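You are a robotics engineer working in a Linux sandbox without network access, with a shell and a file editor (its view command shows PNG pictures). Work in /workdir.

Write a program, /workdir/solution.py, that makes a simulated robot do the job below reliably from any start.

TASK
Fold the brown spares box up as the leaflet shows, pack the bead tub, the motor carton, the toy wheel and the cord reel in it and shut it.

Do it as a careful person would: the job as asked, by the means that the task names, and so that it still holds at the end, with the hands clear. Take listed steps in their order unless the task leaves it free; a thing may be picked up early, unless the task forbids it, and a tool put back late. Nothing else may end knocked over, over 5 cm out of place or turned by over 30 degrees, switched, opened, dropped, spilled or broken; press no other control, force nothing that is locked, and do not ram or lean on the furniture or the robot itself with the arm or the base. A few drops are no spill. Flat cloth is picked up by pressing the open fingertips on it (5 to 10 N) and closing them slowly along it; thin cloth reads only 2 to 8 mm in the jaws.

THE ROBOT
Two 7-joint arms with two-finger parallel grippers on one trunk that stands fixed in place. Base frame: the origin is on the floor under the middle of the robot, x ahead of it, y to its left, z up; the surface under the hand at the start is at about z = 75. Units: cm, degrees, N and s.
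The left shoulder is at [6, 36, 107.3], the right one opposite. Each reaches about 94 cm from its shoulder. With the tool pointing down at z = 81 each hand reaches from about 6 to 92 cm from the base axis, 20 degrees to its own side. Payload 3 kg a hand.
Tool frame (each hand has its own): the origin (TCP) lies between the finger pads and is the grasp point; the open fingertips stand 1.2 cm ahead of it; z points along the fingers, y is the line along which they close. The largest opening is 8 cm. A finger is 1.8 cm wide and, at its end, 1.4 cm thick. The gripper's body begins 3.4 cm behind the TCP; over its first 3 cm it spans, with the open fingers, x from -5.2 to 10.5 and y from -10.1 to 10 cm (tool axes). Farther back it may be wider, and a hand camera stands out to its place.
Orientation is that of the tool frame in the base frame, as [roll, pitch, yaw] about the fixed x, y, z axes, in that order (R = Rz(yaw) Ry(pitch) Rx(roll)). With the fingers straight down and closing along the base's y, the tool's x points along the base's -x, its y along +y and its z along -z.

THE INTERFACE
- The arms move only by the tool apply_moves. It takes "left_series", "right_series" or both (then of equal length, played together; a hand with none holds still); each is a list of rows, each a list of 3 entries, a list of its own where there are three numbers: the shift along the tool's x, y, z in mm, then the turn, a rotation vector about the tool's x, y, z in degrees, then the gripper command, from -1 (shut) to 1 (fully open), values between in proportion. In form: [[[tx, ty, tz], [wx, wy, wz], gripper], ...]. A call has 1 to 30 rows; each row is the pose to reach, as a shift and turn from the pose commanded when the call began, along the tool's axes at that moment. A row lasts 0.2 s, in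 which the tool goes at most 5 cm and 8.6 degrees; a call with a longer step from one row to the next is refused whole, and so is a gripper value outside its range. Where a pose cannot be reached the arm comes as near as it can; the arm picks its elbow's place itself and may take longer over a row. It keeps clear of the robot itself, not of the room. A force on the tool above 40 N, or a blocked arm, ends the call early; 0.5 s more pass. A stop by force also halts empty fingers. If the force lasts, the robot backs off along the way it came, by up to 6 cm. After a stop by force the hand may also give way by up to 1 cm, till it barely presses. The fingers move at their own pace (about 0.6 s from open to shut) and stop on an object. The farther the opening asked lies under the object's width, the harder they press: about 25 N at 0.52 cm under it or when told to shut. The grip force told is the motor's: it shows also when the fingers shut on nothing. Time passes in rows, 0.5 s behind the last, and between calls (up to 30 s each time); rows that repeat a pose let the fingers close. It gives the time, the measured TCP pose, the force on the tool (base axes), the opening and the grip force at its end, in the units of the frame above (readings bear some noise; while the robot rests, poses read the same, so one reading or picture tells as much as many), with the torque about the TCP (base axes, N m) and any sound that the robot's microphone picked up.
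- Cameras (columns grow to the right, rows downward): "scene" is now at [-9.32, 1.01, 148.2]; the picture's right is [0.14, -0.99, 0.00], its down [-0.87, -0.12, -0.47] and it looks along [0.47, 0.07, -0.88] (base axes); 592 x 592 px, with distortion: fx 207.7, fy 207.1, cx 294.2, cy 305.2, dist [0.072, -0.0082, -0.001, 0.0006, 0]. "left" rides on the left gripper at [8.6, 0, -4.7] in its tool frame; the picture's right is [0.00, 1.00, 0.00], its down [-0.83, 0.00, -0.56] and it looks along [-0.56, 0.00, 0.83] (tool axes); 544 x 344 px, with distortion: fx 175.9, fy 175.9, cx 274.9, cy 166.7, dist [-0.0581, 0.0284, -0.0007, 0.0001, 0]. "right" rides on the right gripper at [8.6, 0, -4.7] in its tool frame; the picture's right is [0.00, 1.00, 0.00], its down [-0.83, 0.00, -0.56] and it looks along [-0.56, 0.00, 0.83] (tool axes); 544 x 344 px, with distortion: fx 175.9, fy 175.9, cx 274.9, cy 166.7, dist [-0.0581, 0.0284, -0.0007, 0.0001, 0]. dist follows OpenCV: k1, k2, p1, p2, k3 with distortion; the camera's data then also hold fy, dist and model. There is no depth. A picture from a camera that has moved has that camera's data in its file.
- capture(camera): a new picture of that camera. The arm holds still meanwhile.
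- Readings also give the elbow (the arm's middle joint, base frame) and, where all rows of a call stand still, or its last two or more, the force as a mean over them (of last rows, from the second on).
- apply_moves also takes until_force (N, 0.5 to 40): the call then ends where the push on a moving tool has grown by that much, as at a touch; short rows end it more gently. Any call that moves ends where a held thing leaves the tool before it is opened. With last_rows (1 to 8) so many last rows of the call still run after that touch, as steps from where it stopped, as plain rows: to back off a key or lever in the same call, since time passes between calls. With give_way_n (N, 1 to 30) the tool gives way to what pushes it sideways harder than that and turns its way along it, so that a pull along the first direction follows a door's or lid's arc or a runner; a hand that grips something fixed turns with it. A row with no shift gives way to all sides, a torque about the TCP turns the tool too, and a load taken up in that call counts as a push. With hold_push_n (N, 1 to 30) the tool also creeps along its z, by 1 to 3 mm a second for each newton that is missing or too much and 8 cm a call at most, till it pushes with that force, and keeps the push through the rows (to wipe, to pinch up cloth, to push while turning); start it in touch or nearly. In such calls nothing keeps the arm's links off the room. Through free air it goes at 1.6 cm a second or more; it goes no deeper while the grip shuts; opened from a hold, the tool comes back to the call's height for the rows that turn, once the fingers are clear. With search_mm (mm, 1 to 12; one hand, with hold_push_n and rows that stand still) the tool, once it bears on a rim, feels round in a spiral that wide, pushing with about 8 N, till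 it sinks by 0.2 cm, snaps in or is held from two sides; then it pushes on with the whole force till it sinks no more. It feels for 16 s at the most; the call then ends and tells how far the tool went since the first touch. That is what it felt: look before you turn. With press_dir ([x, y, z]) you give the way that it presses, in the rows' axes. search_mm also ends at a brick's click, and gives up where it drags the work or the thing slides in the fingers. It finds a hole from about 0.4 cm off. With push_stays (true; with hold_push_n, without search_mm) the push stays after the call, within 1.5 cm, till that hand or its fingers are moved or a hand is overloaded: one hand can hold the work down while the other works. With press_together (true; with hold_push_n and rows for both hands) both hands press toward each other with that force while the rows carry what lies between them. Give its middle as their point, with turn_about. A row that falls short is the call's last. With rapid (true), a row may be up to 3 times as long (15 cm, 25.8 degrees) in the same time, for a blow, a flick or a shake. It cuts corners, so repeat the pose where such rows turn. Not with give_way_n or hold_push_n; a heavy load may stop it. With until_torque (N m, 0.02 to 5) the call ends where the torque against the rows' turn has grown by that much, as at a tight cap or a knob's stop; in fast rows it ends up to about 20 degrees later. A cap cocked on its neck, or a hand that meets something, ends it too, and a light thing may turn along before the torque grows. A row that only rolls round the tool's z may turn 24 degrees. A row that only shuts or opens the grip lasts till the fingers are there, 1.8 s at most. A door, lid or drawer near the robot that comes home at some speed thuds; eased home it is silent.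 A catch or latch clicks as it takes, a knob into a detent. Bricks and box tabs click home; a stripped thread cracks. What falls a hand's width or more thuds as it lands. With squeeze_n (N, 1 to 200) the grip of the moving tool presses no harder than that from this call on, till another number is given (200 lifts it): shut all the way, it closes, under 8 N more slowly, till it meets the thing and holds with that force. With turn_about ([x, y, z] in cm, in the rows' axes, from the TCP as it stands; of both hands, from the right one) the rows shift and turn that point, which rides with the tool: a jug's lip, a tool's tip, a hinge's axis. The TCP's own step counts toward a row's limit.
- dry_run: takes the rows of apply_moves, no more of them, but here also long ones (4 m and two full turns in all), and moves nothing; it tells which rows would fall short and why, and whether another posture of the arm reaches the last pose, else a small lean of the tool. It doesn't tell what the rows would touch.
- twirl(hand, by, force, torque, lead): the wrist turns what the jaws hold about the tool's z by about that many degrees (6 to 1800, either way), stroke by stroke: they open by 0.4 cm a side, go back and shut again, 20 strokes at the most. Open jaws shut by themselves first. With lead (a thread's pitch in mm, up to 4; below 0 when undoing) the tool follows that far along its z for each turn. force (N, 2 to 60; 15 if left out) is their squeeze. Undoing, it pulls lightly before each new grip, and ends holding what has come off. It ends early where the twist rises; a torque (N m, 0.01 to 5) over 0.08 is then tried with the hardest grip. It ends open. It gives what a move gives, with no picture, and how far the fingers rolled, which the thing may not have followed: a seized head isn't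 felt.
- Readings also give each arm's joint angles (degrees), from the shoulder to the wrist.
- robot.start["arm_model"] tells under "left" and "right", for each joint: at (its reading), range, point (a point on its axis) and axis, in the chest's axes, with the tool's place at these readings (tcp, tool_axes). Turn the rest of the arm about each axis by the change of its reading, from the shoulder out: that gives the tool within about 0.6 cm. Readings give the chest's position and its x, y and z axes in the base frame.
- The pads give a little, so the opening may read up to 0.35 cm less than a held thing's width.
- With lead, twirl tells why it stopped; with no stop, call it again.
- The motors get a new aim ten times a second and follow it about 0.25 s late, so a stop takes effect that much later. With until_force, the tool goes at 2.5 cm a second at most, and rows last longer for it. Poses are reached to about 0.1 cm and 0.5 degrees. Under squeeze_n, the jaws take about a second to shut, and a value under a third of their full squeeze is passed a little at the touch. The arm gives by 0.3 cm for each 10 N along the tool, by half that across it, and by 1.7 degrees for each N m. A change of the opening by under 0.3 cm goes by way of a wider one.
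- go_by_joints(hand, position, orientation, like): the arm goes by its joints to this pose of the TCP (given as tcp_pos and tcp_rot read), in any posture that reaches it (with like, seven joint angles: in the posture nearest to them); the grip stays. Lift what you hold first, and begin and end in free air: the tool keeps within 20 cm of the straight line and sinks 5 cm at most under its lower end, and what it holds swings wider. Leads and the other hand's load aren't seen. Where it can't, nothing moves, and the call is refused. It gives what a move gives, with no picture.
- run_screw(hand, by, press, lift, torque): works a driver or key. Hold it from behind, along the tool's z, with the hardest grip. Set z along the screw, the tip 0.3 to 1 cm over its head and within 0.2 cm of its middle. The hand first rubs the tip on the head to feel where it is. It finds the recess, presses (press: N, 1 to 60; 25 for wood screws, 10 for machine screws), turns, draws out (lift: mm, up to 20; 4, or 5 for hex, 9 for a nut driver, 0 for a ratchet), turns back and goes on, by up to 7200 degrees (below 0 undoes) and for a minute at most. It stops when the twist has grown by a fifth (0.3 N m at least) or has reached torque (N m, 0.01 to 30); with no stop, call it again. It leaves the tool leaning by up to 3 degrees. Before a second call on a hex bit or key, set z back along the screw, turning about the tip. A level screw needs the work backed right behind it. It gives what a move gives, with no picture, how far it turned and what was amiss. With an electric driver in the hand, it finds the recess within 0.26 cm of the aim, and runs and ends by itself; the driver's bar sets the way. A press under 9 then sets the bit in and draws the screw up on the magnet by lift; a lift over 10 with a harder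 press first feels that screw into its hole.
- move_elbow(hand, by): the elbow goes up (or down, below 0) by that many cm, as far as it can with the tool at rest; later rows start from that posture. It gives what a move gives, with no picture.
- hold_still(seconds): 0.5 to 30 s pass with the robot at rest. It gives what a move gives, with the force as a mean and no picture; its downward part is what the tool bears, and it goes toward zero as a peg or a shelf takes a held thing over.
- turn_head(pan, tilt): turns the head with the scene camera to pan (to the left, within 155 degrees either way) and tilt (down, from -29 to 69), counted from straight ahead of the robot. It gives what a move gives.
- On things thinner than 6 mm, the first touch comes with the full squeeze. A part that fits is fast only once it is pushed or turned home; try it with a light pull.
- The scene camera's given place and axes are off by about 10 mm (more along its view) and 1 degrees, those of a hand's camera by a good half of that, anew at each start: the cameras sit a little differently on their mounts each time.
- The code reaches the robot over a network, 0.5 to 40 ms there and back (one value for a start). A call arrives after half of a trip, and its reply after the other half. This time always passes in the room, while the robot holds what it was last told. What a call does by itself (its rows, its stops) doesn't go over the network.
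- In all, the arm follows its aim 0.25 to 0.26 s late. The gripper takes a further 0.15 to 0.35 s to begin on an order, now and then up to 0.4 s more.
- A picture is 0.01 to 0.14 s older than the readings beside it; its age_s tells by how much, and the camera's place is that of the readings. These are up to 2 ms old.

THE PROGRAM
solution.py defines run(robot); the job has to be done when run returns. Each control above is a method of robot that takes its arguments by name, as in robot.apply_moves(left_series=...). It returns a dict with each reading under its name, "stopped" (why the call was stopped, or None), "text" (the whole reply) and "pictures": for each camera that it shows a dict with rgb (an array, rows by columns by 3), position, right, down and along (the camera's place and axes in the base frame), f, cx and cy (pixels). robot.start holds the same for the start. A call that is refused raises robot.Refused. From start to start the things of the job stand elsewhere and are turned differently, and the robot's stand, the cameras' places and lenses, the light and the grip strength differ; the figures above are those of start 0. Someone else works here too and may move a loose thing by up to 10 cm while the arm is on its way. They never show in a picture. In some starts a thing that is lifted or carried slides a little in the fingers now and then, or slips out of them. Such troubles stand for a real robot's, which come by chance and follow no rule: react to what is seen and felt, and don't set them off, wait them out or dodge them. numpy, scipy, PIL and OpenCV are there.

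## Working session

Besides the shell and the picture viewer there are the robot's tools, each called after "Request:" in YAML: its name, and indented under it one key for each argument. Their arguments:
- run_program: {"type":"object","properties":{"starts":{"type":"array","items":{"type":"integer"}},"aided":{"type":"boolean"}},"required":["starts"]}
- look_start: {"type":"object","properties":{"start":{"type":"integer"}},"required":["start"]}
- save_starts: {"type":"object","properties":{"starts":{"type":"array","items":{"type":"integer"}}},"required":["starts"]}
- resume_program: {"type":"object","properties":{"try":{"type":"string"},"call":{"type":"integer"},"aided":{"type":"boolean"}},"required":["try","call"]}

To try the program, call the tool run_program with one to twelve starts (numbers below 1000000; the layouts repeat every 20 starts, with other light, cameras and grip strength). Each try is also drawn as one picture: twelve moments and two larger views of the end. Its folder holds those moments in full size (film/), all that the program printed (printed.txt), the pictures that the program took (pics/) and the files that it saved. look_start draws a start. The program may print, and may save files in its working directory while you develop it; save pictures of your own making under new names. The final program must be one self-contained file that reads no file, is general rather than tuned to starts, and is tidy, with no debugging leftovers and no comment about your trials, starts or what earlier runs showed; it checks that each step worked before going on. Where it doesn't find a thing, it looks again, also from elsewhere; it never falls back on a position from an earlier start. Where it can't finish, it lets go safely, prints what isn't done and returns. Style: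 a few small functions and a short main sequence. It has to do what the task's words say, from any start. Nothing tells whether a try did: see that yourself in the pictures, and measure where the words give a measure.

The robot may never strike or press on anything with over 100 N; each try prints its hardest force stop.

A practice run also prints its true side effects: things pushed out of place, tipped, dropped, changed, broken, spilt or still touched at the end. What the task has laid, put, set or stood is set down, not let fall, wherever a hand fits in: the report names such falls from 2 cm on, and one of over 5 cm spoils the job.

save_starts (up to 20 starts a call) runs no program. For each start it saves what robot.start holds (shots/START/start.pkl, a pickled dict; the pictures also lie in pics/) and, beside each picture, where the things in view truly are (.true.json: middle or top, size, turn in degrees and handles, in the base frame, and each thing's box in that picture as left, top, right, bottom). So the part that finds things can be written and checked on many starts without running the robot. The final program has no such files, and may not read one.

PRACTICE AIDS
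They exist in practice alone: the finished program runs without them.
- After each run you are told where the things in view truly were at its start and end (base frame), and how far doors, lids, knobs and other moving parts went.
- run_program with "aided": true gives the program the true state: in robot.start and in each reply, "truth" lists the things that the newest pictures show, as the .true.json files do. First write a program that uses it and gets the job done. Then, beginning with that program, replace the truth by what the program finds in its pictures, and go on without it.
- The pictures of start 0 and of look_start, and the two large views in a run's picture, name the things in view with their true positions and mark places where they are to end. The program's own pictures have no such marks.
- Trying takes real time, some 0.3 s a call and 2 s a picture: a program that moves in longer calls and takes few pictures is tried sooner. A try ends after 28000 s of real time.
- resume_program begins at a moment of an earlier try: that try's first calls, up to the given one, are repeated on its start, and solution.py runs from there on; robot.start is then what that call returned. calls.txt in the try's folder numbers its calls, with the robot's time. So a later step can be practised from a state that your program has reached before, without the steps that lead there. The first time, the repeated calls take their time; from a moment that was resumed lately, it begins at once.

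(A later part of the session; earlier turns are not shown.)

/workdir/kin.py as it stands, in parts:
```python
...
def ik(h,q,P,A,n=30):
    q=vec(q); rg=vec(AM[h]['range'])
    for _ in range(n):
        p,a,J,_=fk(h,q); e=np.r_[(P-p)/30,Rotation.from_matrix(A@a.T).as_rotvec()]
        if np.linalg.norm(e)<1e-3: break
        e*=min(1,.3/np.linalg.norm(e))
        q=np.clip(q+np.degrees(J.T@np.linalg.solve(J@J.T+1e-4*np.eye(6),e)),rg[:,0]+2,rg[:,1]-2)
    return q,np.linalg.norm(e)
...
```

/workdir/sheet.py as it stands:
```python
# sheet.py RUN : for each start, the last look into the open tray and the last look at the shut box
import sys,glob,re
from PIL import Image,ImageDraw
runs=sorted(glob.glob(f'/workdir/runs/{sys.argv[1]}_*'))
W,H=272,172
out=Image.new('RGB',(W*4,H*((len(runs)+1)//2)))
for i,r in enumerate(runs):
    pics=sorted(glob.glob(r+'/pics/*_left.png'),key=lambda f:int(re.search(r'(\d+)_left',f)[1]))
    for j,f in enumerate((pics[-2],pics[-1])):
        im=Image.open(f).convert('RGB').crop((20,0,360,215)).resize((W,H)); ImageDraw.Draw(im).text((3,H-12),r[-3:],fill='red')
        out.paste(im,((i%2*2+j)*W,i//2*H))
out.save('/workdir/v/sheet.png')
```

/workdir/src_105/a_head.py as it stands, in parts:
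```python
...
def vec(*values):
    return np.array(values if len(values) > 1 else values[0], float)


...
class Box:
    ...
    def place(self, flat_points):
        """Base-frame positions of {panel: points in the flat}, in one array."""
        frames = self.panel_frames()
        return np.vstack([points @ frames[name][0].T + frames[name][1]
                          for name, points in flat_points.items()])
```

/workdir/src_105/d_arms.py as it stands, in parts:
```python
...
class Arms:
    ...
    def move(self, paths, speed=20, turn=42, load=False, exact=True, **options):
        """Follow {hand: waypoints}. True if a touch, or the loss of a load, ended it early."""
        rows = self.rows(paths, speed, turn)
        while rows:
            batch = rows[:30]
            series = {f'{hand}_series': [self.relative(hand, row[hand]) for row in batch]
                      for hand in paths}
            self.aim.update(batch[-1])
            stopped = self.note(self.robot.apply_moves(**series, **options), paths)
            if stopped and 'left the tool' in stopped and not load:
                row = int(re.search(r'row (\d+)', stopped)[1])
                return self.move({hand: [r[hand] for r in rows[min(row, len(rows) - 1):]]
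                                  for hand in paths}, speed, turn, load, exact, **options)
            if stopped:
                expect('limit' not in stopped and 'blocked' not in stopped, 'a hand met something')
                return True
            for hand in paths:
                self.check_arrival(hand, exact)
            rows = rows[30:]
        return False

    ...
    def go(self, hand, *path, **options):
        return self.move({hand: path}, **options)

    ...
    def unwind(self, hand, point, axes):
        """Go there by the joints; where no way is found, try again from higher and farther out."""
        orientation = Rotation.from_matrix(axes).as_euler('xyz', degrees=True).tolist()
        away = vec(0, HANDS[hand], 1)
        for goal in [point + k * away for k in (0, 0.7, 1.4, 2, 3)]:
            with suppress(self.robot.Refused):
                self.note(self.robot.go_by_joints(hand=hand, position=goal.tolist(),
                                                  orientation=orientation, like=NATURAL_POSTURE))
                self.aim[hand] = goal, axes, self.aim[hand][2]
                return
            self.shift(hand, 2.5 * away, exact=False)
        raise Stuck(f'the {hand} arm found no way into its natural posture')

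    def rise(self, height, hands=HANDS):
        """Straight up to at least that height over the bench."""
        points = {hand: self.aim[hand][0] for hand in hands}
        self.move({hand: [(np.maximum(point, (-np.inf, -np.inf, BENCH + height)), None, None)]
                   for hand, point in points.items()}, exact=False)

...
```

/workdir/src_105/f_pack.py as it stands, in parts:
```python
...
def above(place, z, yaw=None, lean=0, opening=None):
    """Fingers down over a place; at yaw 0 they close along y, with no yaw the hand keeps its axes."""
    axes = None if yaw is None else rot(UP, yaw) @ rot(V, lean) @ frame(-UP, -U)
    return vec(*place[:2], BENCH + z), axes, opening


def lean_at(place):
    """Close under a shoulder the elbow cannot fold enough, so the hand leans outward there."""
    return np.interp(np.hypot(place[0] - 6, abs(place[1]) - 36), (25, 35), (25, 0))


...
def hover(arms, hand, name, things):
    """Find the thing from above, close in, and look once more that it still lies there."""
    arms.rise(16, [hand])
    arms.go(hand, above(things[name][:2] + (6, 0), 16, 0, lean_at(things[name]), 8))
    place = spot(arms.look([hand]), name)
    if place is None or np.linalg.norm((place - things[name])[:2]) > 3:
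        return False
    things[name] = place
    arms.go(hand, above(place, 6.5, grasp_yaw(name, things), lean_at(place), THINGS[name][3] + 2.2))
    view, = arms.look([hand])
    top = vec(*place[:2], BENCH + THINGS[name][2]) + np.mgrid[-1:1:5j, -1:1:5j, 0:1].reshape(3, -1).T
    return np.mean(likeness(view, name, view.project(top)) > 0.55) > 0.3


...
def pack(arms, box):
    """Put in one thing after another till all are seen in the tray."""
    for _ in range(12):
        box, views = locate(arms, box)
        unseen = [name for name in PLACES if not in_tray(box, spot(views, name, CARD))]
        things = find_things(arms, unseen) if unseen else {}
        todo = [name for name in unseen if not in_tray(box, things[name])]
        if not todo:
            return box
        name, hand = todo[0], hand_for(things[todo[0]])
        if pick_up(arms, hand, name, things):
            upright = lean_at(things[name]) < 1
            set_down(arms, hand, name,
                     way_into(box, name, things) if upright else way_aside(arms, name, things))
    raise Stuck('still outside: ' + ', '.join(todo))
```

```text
truly, at the start (base frame, cm): brown spares box middle [54.7, -4.1, 75.1], turned -19.0 degrees; bead tub middle [78.2, 32.5, 76.3], turned -49.0 degrees; brown spares box inside top [54.8, -3.9, 75.3], turned -19.0 degrees; motor carton middle [58.6, 34.1, 76.3], turned -40.0 degrees; toy wheel middle [63.2, -55.3, 76.0], turned 178.0 degrees; cord reel middle [53.5, -43.9, 76.3], turned 148.0 degrees; brown spares box left lid wing middle [52.0, 19.5, 75.1], turned to 0.0 degrees (shut 90.0, open 0.0); brown spares box left back ear middle [47.5, 9.7, 75.1], turned to 0.0 degrees (shut 90.0, open 0.0); brown spares box lid middle [61.5, 15.9, 75.1], turned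 to 0.0 degrees (shut 90.0, open 0.0); brown spares box back wall middle [58.2, 6.2, 75.1], turned to -0.0 degrees (shut 90.0, open 0.0); brown spares box lid flap middle [64.7, 25.2, 75.1], turned to 0.0 degrees (shut 90.0, open 0.0); brown spares box left side middle [44.0, -0.5, 75.1], turned to -0.0 degrees (shut 90.0, open 0.0); brown spares box right front ear middle [62.0, -17.9, 75.1], turned to -0.0 degrees (shut 90.0, open 0.0); brown spares box right lid wing middle [71.3, 12.9, 75.1], turned to 0.0 degrees (shut 90.0, open 0.0); brown spares box inner wall middle [49.3, -20.0, 75.1], turned to -0.0 degrees (shut 90.0, open 0.0); brown spares box right back ear middle [68.9, 2.4, 75.1], turned to 0.0 degrees (shut 90.0, open 0.0)
truly, at the end (base frame, cm): brown spares box middle [55.3, -0.1, 75.1], turned 0.0 degrees; brown spares box wall top middle [55.3, -8.0, 80.5], turned to 79.2 degrees (shut 90.0, open 0.0); brown spares box lid flap middle [55.3, -7.2, 78.2], turned to 87.2 degrees (shut 90.0, open 0.0); brown spares box inner wall middle [55.3, -7.6, 78.0], turned to 99.9 degrees (shut 90.0, open 0.0); brown spares box front wall middle [55.3, -8.3, 77.8], turned to 89.6 degrees (shut 90.0, open 0.0); brown spares box left front ear middle [49.6, -8.0, 77.8], turned to 89.6 degrees (shut 90.0, open 0.0); brown spares box lid middle [55.3, 0.6, 80.4], turned to 92.6 degrees (shut 90.0, open 0.0); brown spares box left lid wing middle [47.4, 0.2, 78.4], turned to 98.6 degrees (shut 90.0, open 0.0); brown spares box left side middle [46.6, -0.2, 77.8], turned to 89.3 degrees (shut 90.0, open 0.0); brown spares box back wall middle [55.3, 8.1, 77.8], turned to 87.7 degrees (shut 90.0, open 0.0); brown spares box right side middle [64.0, -0.1, 77.8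], turned to 89.3 degrees (shut 90.0, open 0.0); brown spares box left back ear middle [49.5, 7.7, 77.8], turned to 89.5 degrees (shut 90.0, open 0.0); leaflet middle [88.2, -20.0, 88.3], turned -91.0 degrees
truly, parts that move: brown spares box left lid wing turns from 90 (shut) to 0 (open) degrees: 0 at the start, 0 to 172 on the way, 98.6 at the end; brown spares box left back ear turns from 90 (shut) to 0 (open) degrees: 0 at the start, -22 to 151.5 on the way, 89.5 at the end; brown spares box lid turns from 90 (shut) to 0 (open) degrees: 0 at the start, -1.6 to 92.6 on the way, 92.6 at the end; brown spares box back wall turns from 90 (shut) to 0 (open) degrees: -0 at the start, -0.4 to 87.7 on the way, 87.7 at the end; brown spares box lid flap turns from 90 (shut) to 0 (open) degrees: 0 at the start, -6.1 to 109.4 on the way, 87.2 at the end; brown spares box left side turns from 90 (shut) to 0 (open) degrees: -0 at the start, -0 to 144.1 on the way, 89.3 at the end; brown spares box right front ear turns from 90 (shut) to 0 (open) degrees: -0 at the start, -9.8 to 149.8 on the way, 89.6 at the end; brown spares box right lid wing turns from 90 (shut) to 0 (open) degrees: 0 at the start, 0 to 172 on the way, 98.6 at the end

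start 232: the program ran to its end; ended at 838 s after 486 calls; force stops 0; side effects: none; picture: runs/105_start232/film.png
truly, at the start (base frame, cm): brown spares box middle [49.7, 8.2, 75.1], turned 175.0 degrees; bead tub middle [48.4, 40.5, 76.3], turned 13.0 degrees; brown spares box inside top [49.7, 8.0, 75.3], turned 175.0 degrees; motor carton middle [35.8, 42.0, 76.3], turned 74.0 degrees; toy wheel middle [44.5, -33.2, 76.0], turned -82.0 degrees; cord reel middle [37.2, -27.4, 76.3], turned 156.0 degrees; brown spares box inner wall middle [51.1, 24.9, 75.1], turned to -0.0 degrees (shut 90.0, open 0.0); leaflet middle [79.8, -4.1, 88.3], turned -86.0 degrees; brown spares box wall top middle [50.9, 22.0, 75.1], turned to -0.0 degrees (shut 90.0, open 0.0); brown spares box front wall middle [50.6, 19.0, 75.1], turned to -0.0 degrees (shut 90.0, open 0.0); brown spares box right front ear middle [39.4, 19.9, 75.1], turned to -0.0 degrees (shut 90.0, open 0.0); brown spares box left lid wing middle [58.0, -14.1, 75.1], turned to 0.0 degrees (shut 90.0, open 0.0); brown spares box left front ear middle [61.9, 17.9, 75.1], turned to -0.0 degrees (shut 90.0, open 0.0); brown spares box left back ear middle [60.0, -3.5, 75.1], turned to 0.0 degrees (shut 90.0, open 0.0); brown spares box lid middle [47.9, -12.9, 75.1], turned to 0.0 degrees (shut 90.0, open 0.0); brown spares box back wall middle [48.7, -2.6, 75.1], turned to -0.0 degrees (shut 90.0, open 0.0)
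truly, at the end (base frame, cm): brown spares box middle [45.4, -0.2, 75.1], turned -180.0 degrees; brown spares box wall top middle [45.4, 7.7, 80.5], turned to 77.3 degrees (shut 90.0, open 0.0); brown spares box inner wall middle [45.4, 7.3, 78.0], turned to 101.7 degrees (shut 90.0, open 0.0); brown spares box front wall middle [45.4, 8.0, 77.8], turned to 89.6 degrees (shut 90.0, open 0.0); brown spares box lid flap middle [45.4, 6.8, 77.8], turned to 86.1 degrees (shut 90.0, open 0.0); brown spares box right front ear middle [39.7, 7.6, 77.8], turned to 89.6 degrees (shut 90.0, open 0.0); brown spares box lid middle [45.4, -0.9, 80.2], turned to 93.8 degrees (shut 90.0, open 0.0); brown spares box right lid wing middle [37.5, -0.6, 78.2], turned to 98.7 degrees (shut 90.0, open 0.0); brown spares box right side middle [36.7, -0.2, 77.8], turned to 89.8 degrees (shut 90.0, open 0.0); brown spares box back wall middle [45.4, -8.4, 77.8], turned to 87.8 degrees (shut 90.0, open 0.0); brown spares box left side middle [54.1, -0.2, 77.8], turned to 89.5 degrees (shut 90.0, open 0.0); brown spares box right back ear middle [39.7, -8.0, 77.8], turned to 89.5 degrees (shut 90.0, open 0.0); leaflet middle [79.8, -4.1, 88.3], turned -86.0 degrees
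truly, parts that move: brown spares box inner wall turns from 90 (shut) to 0 (open) degrees: -0 at the start, -0.2 to 125.1 on the way, 101.7 at the end; brown spares box wall top turns from 90 (shut) to 0 (open) degrees: -0 at the start, -0.1 to 80.4 on the way, 77.3 at the end; brown spares box front wall turns from 90 (shut) to 0 (open) degrees: -0 at the start, -0.4 to 90.5 on the way, 89.6 at the end; brown spares box right front ear turns from 90 (shut) to 0 (open) degrees: -0 at the start, -27.6 to 149.7 on the way, 89.6 at the end; brown spares box left lid wing turns from 90 (shut) to 0 (open) degrees: 0 at the start, 0 to 172 on the way, 98.8 at the end; brown spares box left front ear turns from 90 (shut) to 0 (open) degrees: -0 at the start, -11.4 to 149.9 on the way, 89.6 at the end; brown spares box left back ear turns from 90 (shut) to 0 (open) degrees: 0 at the start, -11.6 to 150.2 on the way, 89.8 at the end; brown spares box lid turns from 90 (shut) to 0 (open) degrees: 0 at the start, -1.2 to 93.8 on the way, 93.8 at the end

start 235: the program ran to its end; ended at 836 s after 503 calls; force stops 0; side effects: none; picture: runs/105_start235/film.png
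truly, at the start (base frame, cm): brown spares box middle [56.1, -0.8, 75.1], turned -12.0 degrees; bead tub middle [44.3, 35.6, 76.3], turned -170.0 degrees; brown spares box inside top [56.2, -0.6, 75.3], turned -12.0 degrees; motor carton middle [63.4, 41.2, 76.3], turned 83.0 degrees; toy wheel middle [55.9, -28.9, 76.0], turned 63.0 degrees; cord reel middle [65.1, -25.2, 76.3], turned -68.0 degrees; brown spares box left lid wing middle [50.6, 22.3, 75.1], turned to 0.0 degrees (shut 90.0, open 0.0); brown spares box lid flap middle [62.6, 29.5, 75.1], turned to 0.0 degrees (shut 90.0, open 0.0); brown spares box lid middle [60.6, 19.9, 75.1], turned to 0.0 degrees (shut 90.0, open 0.0); brown spares box right front ear middle [64.9, -13.7, 75.1], turned to -0.0 degrees (shut 90.0, open 0.0); brown spares box left back ear middle [47.3, 12.1, 75.1], turned to 0.0 degrees (shut 90.0, open 0.0); brown spares box wall top middle [53.2, -14.3, 75.1], turned to -0.0 degrees (shut 90.0, open 0.0); brown spares box inner wall middle [52.6, -17.2, 75.1], turned to -0.0 degrees (shut 90.0, open 0.0); brown spares box front wall middle [53.9, -11.4, 75.1], turned to -0.0 degrees (shut 90.0, open 0.0); brown spares box back wall middle [58.4, 9.8, 75.1], turned to -0.0 degrees (shut 90.0, open 0.0); brown spares box right side middle [67.2, -3.2, 75.1], turned to -0.0 degrees (shut 90.0, open 0.0)
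truly, at the end (base frame, cm): brown spares box middle [50.3, 0.0, 75.1], turned 0.0 degrees; brown spares box wall top middle [50.3, -7.8, 80.5], turned to 77.1 degrees (shut 90.0, open 0.0); brown spares box inner wall middle [50.3, -7.5, 78.0], turned to 101.9 degrees (shut 90.0, open 0.0); brown spares box lid flap middle [50.3, -7.0, 78.1], turned to 86.8 degrees (shut 90.0, open 0.0); brown spares box front wall middle [50.3, -8.2, 77.8], turned to 89.6 degrees (shut 90.0, open 0.0); brown spares box left front ear middle [44.6, -7.8, 77.8], turned to 89.6 degrees (shut 90.0, open 0.0); brown spares box lid middle [50.3, 0.7, 80.4], turned to 93.0 degrees (shut 90.0, open 0.0); brown spares box left lid wing middle [42.4, 0.4, 78.3], turned to 98.2 degrees (shut 90.0, open 0.0); brown spares box left side middle [41.6, 0.0, 77.8], turned to 89.4 degrees (shut 90.0, open 0.0); brown spares box back wall middle [50.3, 8.3, 77.8], turned to 87.7 degrees (shut 90.0, open 0.0); brown spares box right side middle [59.0, 0.0, 77.8], turned to 89.4 degrees (shut 90.0, open 0.0); brown spares box left back ear middle [44.5, 7.8, 77.8], turned to 89.5 degrees (shut 90.0, open 0.0); leaflet middle [84.4, 5.6, 88.3], turned -105.0 degrees
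truly, parts that move: brown spares box left lid wing turns from 90 (shut) to 0 (open) degrees: 0 at the start, 0 to 172 on the way, 98.2 at the end; brown spares box lid flap turns from 90 (shut) to 0 (open) degrees: 0 at the start, 0 to 111.1 on the way, 86.8 at the end; brown spares box lid turns from 90 (shut) to 0 (open) degrees: 0 at the start, -1 to 93 on the way, 93 at the end; brown spares box right front ear turns from 90 (shut) to 0 (open) degrees: -0 at the start, -12.3 to 148.4 on the way, 89.6 at the end; brown spares box left back ear turns from 90 (shut) to 0 (open) degrees: 0 at the start, -18.5 to 149.9 on the way, 89.5 at the end; brown spares box wall top turns from 90 (shut) to 0 (open) degrees: -0 at the start, -0.1 to 79.7 on the way, 77.1 at the end; brown spares box inner wall turns from 90 (shut) to 0 (open) degrees: -0 at the start, -0.1 to 125.4 on the way, 101.9 at the end; brown spares box front wall turns from 90 (shut) to 0 (open) degrees: -0 at the start, -1.3 to 90.5 on the way, 89.6 at the end
```

```bash
cd /workdir; python3 sheet.py 105; cat runs/105_start*/printed.txt; tr '\n' ';' < runs/105_start256/calls.txt | sed 's/apply_moves/a/g; s/go_by_joints/J/g; s/capture/c/g; s/ s / /g'
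```

```text
Stopped because the left arm did not reach its pose. Not done: clear bench, start far crease, raise near side, raise far side, fold front ears, fold back ears, raise front, roll front, raise back, fold flap, turn lid to robot, fold wings, pack, turn lid aside, shut lid
1 0.9 a;2 3.0 a;3 4.8 J;4 5.8 J;5 5.8 c;6 5.8 c;7 7.0 a;8 9.4 a;9 10.9 J;10 12.7 J;11 12.7 c;12 12.7 c;13 15.7 a;14 15.7 c;15 15.8 c;16 19.6 a;17 21.5 a;18 24.3 J;19 27.8 J;20 27.8 c;21 27.8 c;22 28.9 a;23 31.4 a;24 31.4 c;25 32.6 a;26 32.7 c;27 35.0 a;28 36.8 a;29 38.4 a;30 40.3 a;31 41.9 a;32 43.1 a;33 44.2 a;34 44.2 c;35 45.1 a;36 46.9 a;37 48.8 a;38 49.6 J;39 50.4 J;40 50.4 c;41 50.5 c;42 51.5 a;43 53.7 a;44 53.7 c;45 54.9 a;46 55.0 c;47 57.3 a;48 58.9 a;49 60.9 a;50 62.8 a;51 64.2 a;52 65.4 a;53 66.5 a;54 66.5 c;55 67.5 a;56 69.2 a;57 71.0 a;58 71.7 J;59 72.7 J;60 72.7 c;61 72.7 c;62 73.8 a;63 76.7 a;64 76.7 c;65 78.9 a;66 78.9 c;67 81.0 a;68 83.7 a;69 85.9 J;70 86.7 J;71 86.7 c;72 86.7 c;73 87.8 a;74 90.8 a;75 91.6 a;76 92.7 a;77 93.4 a;78 95.2 a;79 96.0 a;80 96.9 a;81 99.3 a;82 100.1 J;83 100.9 J;84 100.9 c;85 100.9 c;86 102.5 a;87 104.6 a;88 106.2 J;89 107.7 J;90 107.8 c;91 107.8 c;92 108.9 a;93 112.0 a;94 112.7 a;95 113.8 a;96 114.6 a;97 116.3 a;98 117.5 a;99 118.4 a;100 121.1 a;101 122.0 J;102 122.7 J;103 122.7 c;104 122.8 c;105 124.3 a;106 126.4 a;107 128.0 J;108 128.9 J;109 128.9 c;110 129.0 c;111 130.0 a;112 133.2 a;113 133.9 a;114 135.3 a;115 136.0 a;116 137.7 a;117 138.6 a;118 139.3 a;119 142.5 a;120 143.3 J;121 144.1 J;122 144.1 c;123 144.2 c;124 145.5 a;125 147.2 a;126 148.0 a;127 149.7 a;128 150.4 a;
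```

View /workdir/v/sheet.png

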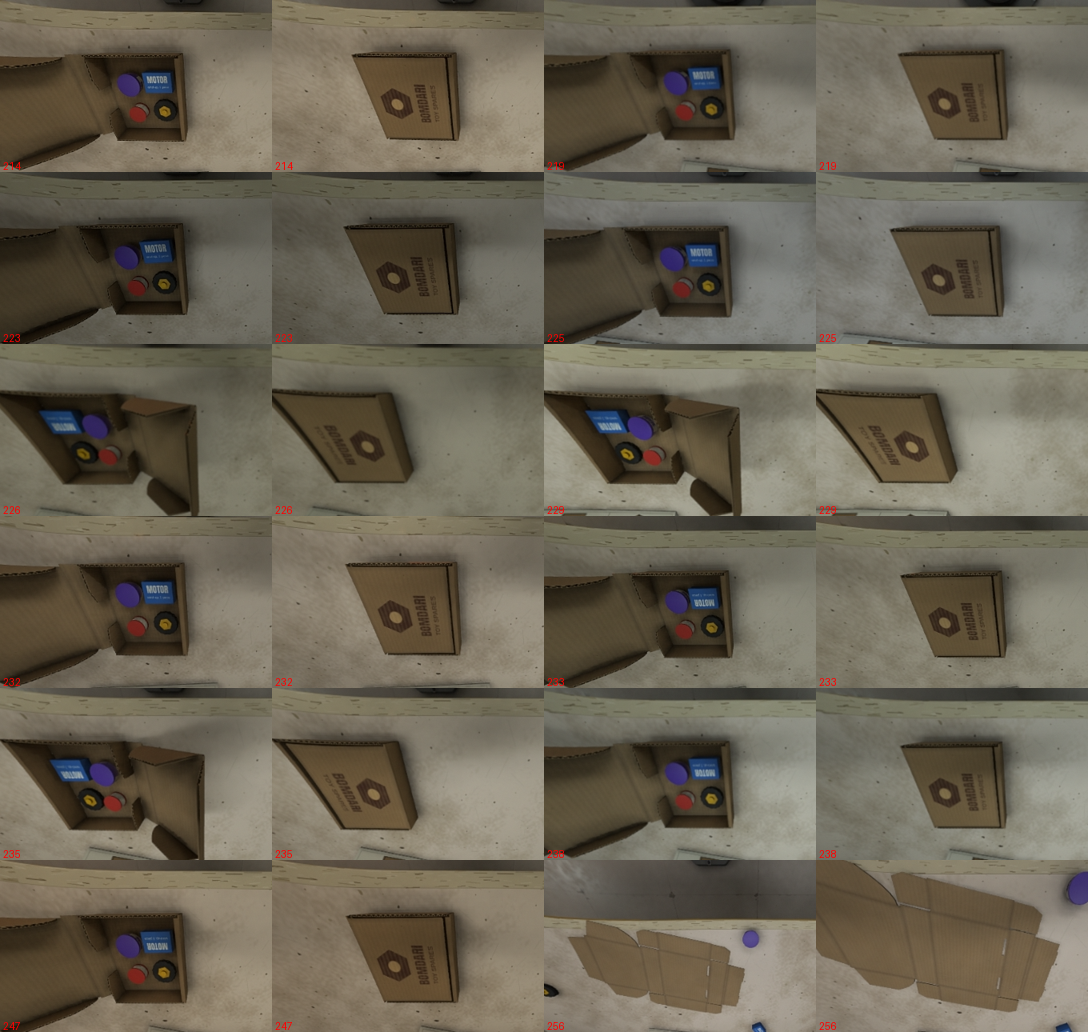

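View /workdir/runs/105_start256/film.png

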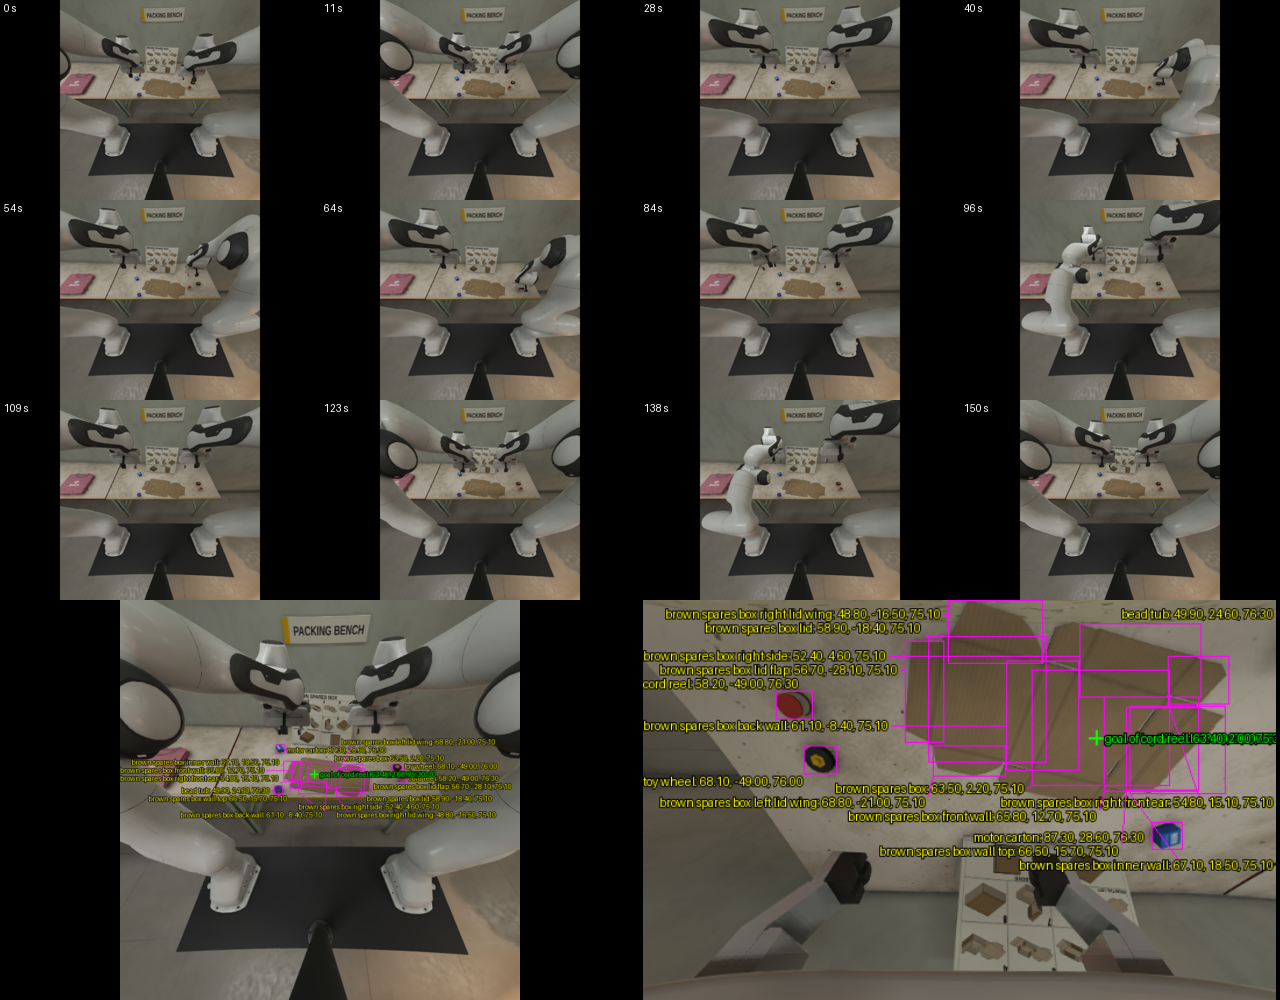

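```bash
cd /workdir && cat src/c_things.py && cat > k3.py <<'EOF'
from kin import *
q0=vec(0,0,0,130,0,50,0)
for z in (2,6.5,16):
  for yaw in (0,45,85,-85):
    out=[]
    for lean in (0,-8,-14):
        q=q0; best=0
        for x in np.arange(50,100,0.5):
            q,e=ik('left',q,*above((x,30),z,yaw,lean)[:2],n=60)
            if e>3e-3: break
            best=np.hypot(x-6,6)
        out.append(round(best,1))
    print(z,yaw,out)
EOF
python3 k3.py
```

```text
# name: tint of its top (red over green, red over blue), that patch's sides, height, width in the jaws
THINGS = {
    'bead tub': ((0.18, -0.7), (4.6, 4.6), 2.6, 4.6),
    'motor carton': ((-0.48, -1.0), (4.0, 5.6), 2.6, 4.0),
    'toy wheel': ((0.2, 1.4), (2.6, 2.8), 2.0, 5.4),
    'cord reel': ((0.8, 0.84), (3.8, 3.8), 2.6, 3.8)}


def likeness(view, name, pixels):
    """How strongly the pixels have the colour of the thing's top: about 1, and 0 for other hues."""
    tint = THINGS[name][0]
    seen = sample(np.dstack([view.red_green, view.red_blue]), pixels) / np.dot(tint, tint)
    return seen @ tint * (abs(seen @ (tint[1], -tint[0])) < 0.25)


def spot(views, name, base=0.0, step=0.15):
    """A thing's (x, y, direction of its long side) by the colour of its top, or None."""
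    _, sides, height, _ = THINGS[name]
    grid = np.mgrid[15:95:step, -80:80:step, 0:1][..., 0].transpose(1, 2, 0)
    found = []
    for view in views:
        pixels = view.project(grid + (BENCH + base + height) * UP)
        seen = likeness(view, name, pixels)
        blobs, _ = cv2.findContours(np.uint8(seen > 0.55), cv2.RETR_EXTERNAL, cv2.CHAIN_APPROX_NONE)
        for blob in blobs:
            left, top, width, length = cv2.boundingRect(blob)
            if seen[top:top + length, left:left + width].max() < 0.75:
                continue
            corners = cv2.boxPoints(cv2.minAreaRect(blob))[:, ::-1] * step + grid[0, 0, :2]
            short, long = sorted(np.diff(corners[:3], axis=0), key=np.linalg.norm)
            misfit = abs(np.log((np.linalg.norm([short, long], axis=1) + step) / sides)).sum()
            if misfit < 0.8 and view.shows(pixels[blob[:, 0, 1], blob[:, 0, 0]], 3).all():
                found.append((misfit, *corners.mean(0), np.degrees(np.arctan2(*long[::-1]))))
    return vec(min(found)[1:]) if found else None


def find_edge(views):
    """The x of the bench's front edge, along which runs a pale yellow strip."""
    grid = np.mgrid[15:55:0.1, -50:50:0.5, 0:1][..., 0].transpose(1, 2, 0) + BENCH * UP
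    yellow = []
    for view in views:
        pixels = view.project(grid)
        hidden = (sample(view.brown, pixels) > 0.3) | ~view.shows(pixels, 3)
        yellow.append(np.ma.array(sample(view.red_blue - 2.5 * view.red_green, pixels), mask=hidden))
    profile = np.ma.median(np.ma.hstack(yellow), axis=1).filled(0)
    strip = np.minimum(*[np.correlate(profile, np.repeat(weights, [8, 24, 8]))
                         for weights in ([-1 / 8, 1 / 24, 0], [0, 1 / 24, -1 / 8])])
    expect(strip.max() > 0.025, 'the edge of the bench was not found')
    return grid[np.argmax(strip) + 8, 0, 0]
2 0 [np.float64(79.7), np.float64(82.7), np.float64(84.2)]
2 45 [np.float64(79.7), np.float64(81.7), np.float64(82.7)]
2 85 [np.float64(79.7), np.float64(79.7), np.float64(79.7)]
2 -85 [np.float64(79.7), np.float64(80.2), np.float64(80.7)]
6.5 0 [np.float64(80.2), np.float64(83.2), np.float64(84.7)]
6.5 45 [np.float64(80.2), np.float64(82.2), np.float64(83.2)]
6.5 85 [np.float64(80.2), np.float64(80.2), 0]
6.5 -85 [np.float64(80.2), np.float64(80.7), np.float64(80.7)]
16 0 [np.float64(80.2), np.float64(83.2), np.float64(85.2)]
16 45 [np.float64(80.2), np.float64(82.2), np.float64(83.7)]
16 85 [np.float64(80.2), np.float64(80.2), np.float64(80.2)]
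16 -85 [np.float64(80.2), np.float64(80.7), np.float64(81.2)]
```

```bash
cd /workdir && python3 - <<'EOF'
p='src/f_pack.py'; s=open(p).read()
def sub(a,b):
    global s
    assert s.count(a)==1,a
    s=s.replace(a,b)
sub('''    """Close under a shoulder the elbow cannot fold enough, so the hand leans outward there."""
    return np.interp(np.hypot(place[0] - 6, abs(place[1]) - 36), (25, 35), (25, 0))''',
'''    """The hand has to lean outward close under its shoulder, and inward at the end of its reach."""
    return np.interp(np.hypot(place[0] - 6, abs(place[1]) - 36), (25, 35, 70, 83), (25, 0, 0, -20))''')
sub('''    arms.rise(16, [hand])
    arms.go(hand, above(things[name][:2] + (6, 0), 16, 0, lean_at(things[name]), 8))''',
'''    lean = lean_at(things[name])
    arms.rise(16, [hand])
    arms.go(hand, above(things[name][:2] + (6 + min(lean, 0) / 3, 0), 16, 0, lean, 8))''')
sub("upright = lean_at(things[name]) < 1","upright = abs(lean_at(things[name])) < 1")
open(p,'w').write(s)
p='src/c_things.py'; s=open(p).read()
sub("np.mgrid[15:95:step","np.mgrid[15:98:step")
open(p,'w').write(s)
EOF
python3 build.py quiet; cat sm.sh lg.sh
```

```text
#!/bin/bash
# sm.sh RUN : per start the troubles, the seat cycles and where the things last were
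for r in runs/$1*; do echo "$r: $(grep -c '^!!' $r/log.txt) troubles $(grep '^!!' $r/log.txt | tr '\n' ';') seat calls $(grep -c seat_tabs $r/log.txt) heard: $(grep -o 'HEARD [^[]*' $r/log.txt | cut -c6-40| tr -d '\n' | sed 's/  */ /g')"
 echo "   $(for t in carton wheel tub reel; do grep -o "$t=[^ ]*" $r/log.txt | tail -1; done | tr '\n' ' ') $(tail -1 $r/printed.txt | cut -c1-150)"; done
#!/bin/bash
# lg.sh RUN [from [to]] : the log without the looking calls
grep -v '^@@' /workdir/runs/$1*/log.txt | grep -v " overlook:\| station:" | awk -v a=${2:-0} -v b=${3:-9999} '{n=($1=="##"||$1=="!!")?n:$1} n>=a&&n<=b' | sed 's/ app / /; s/STOP stopped in/STOP/; s/the force on the tool changed by as.*/touch/; s/  */ /g' | cut -c1-${W:-210}
```

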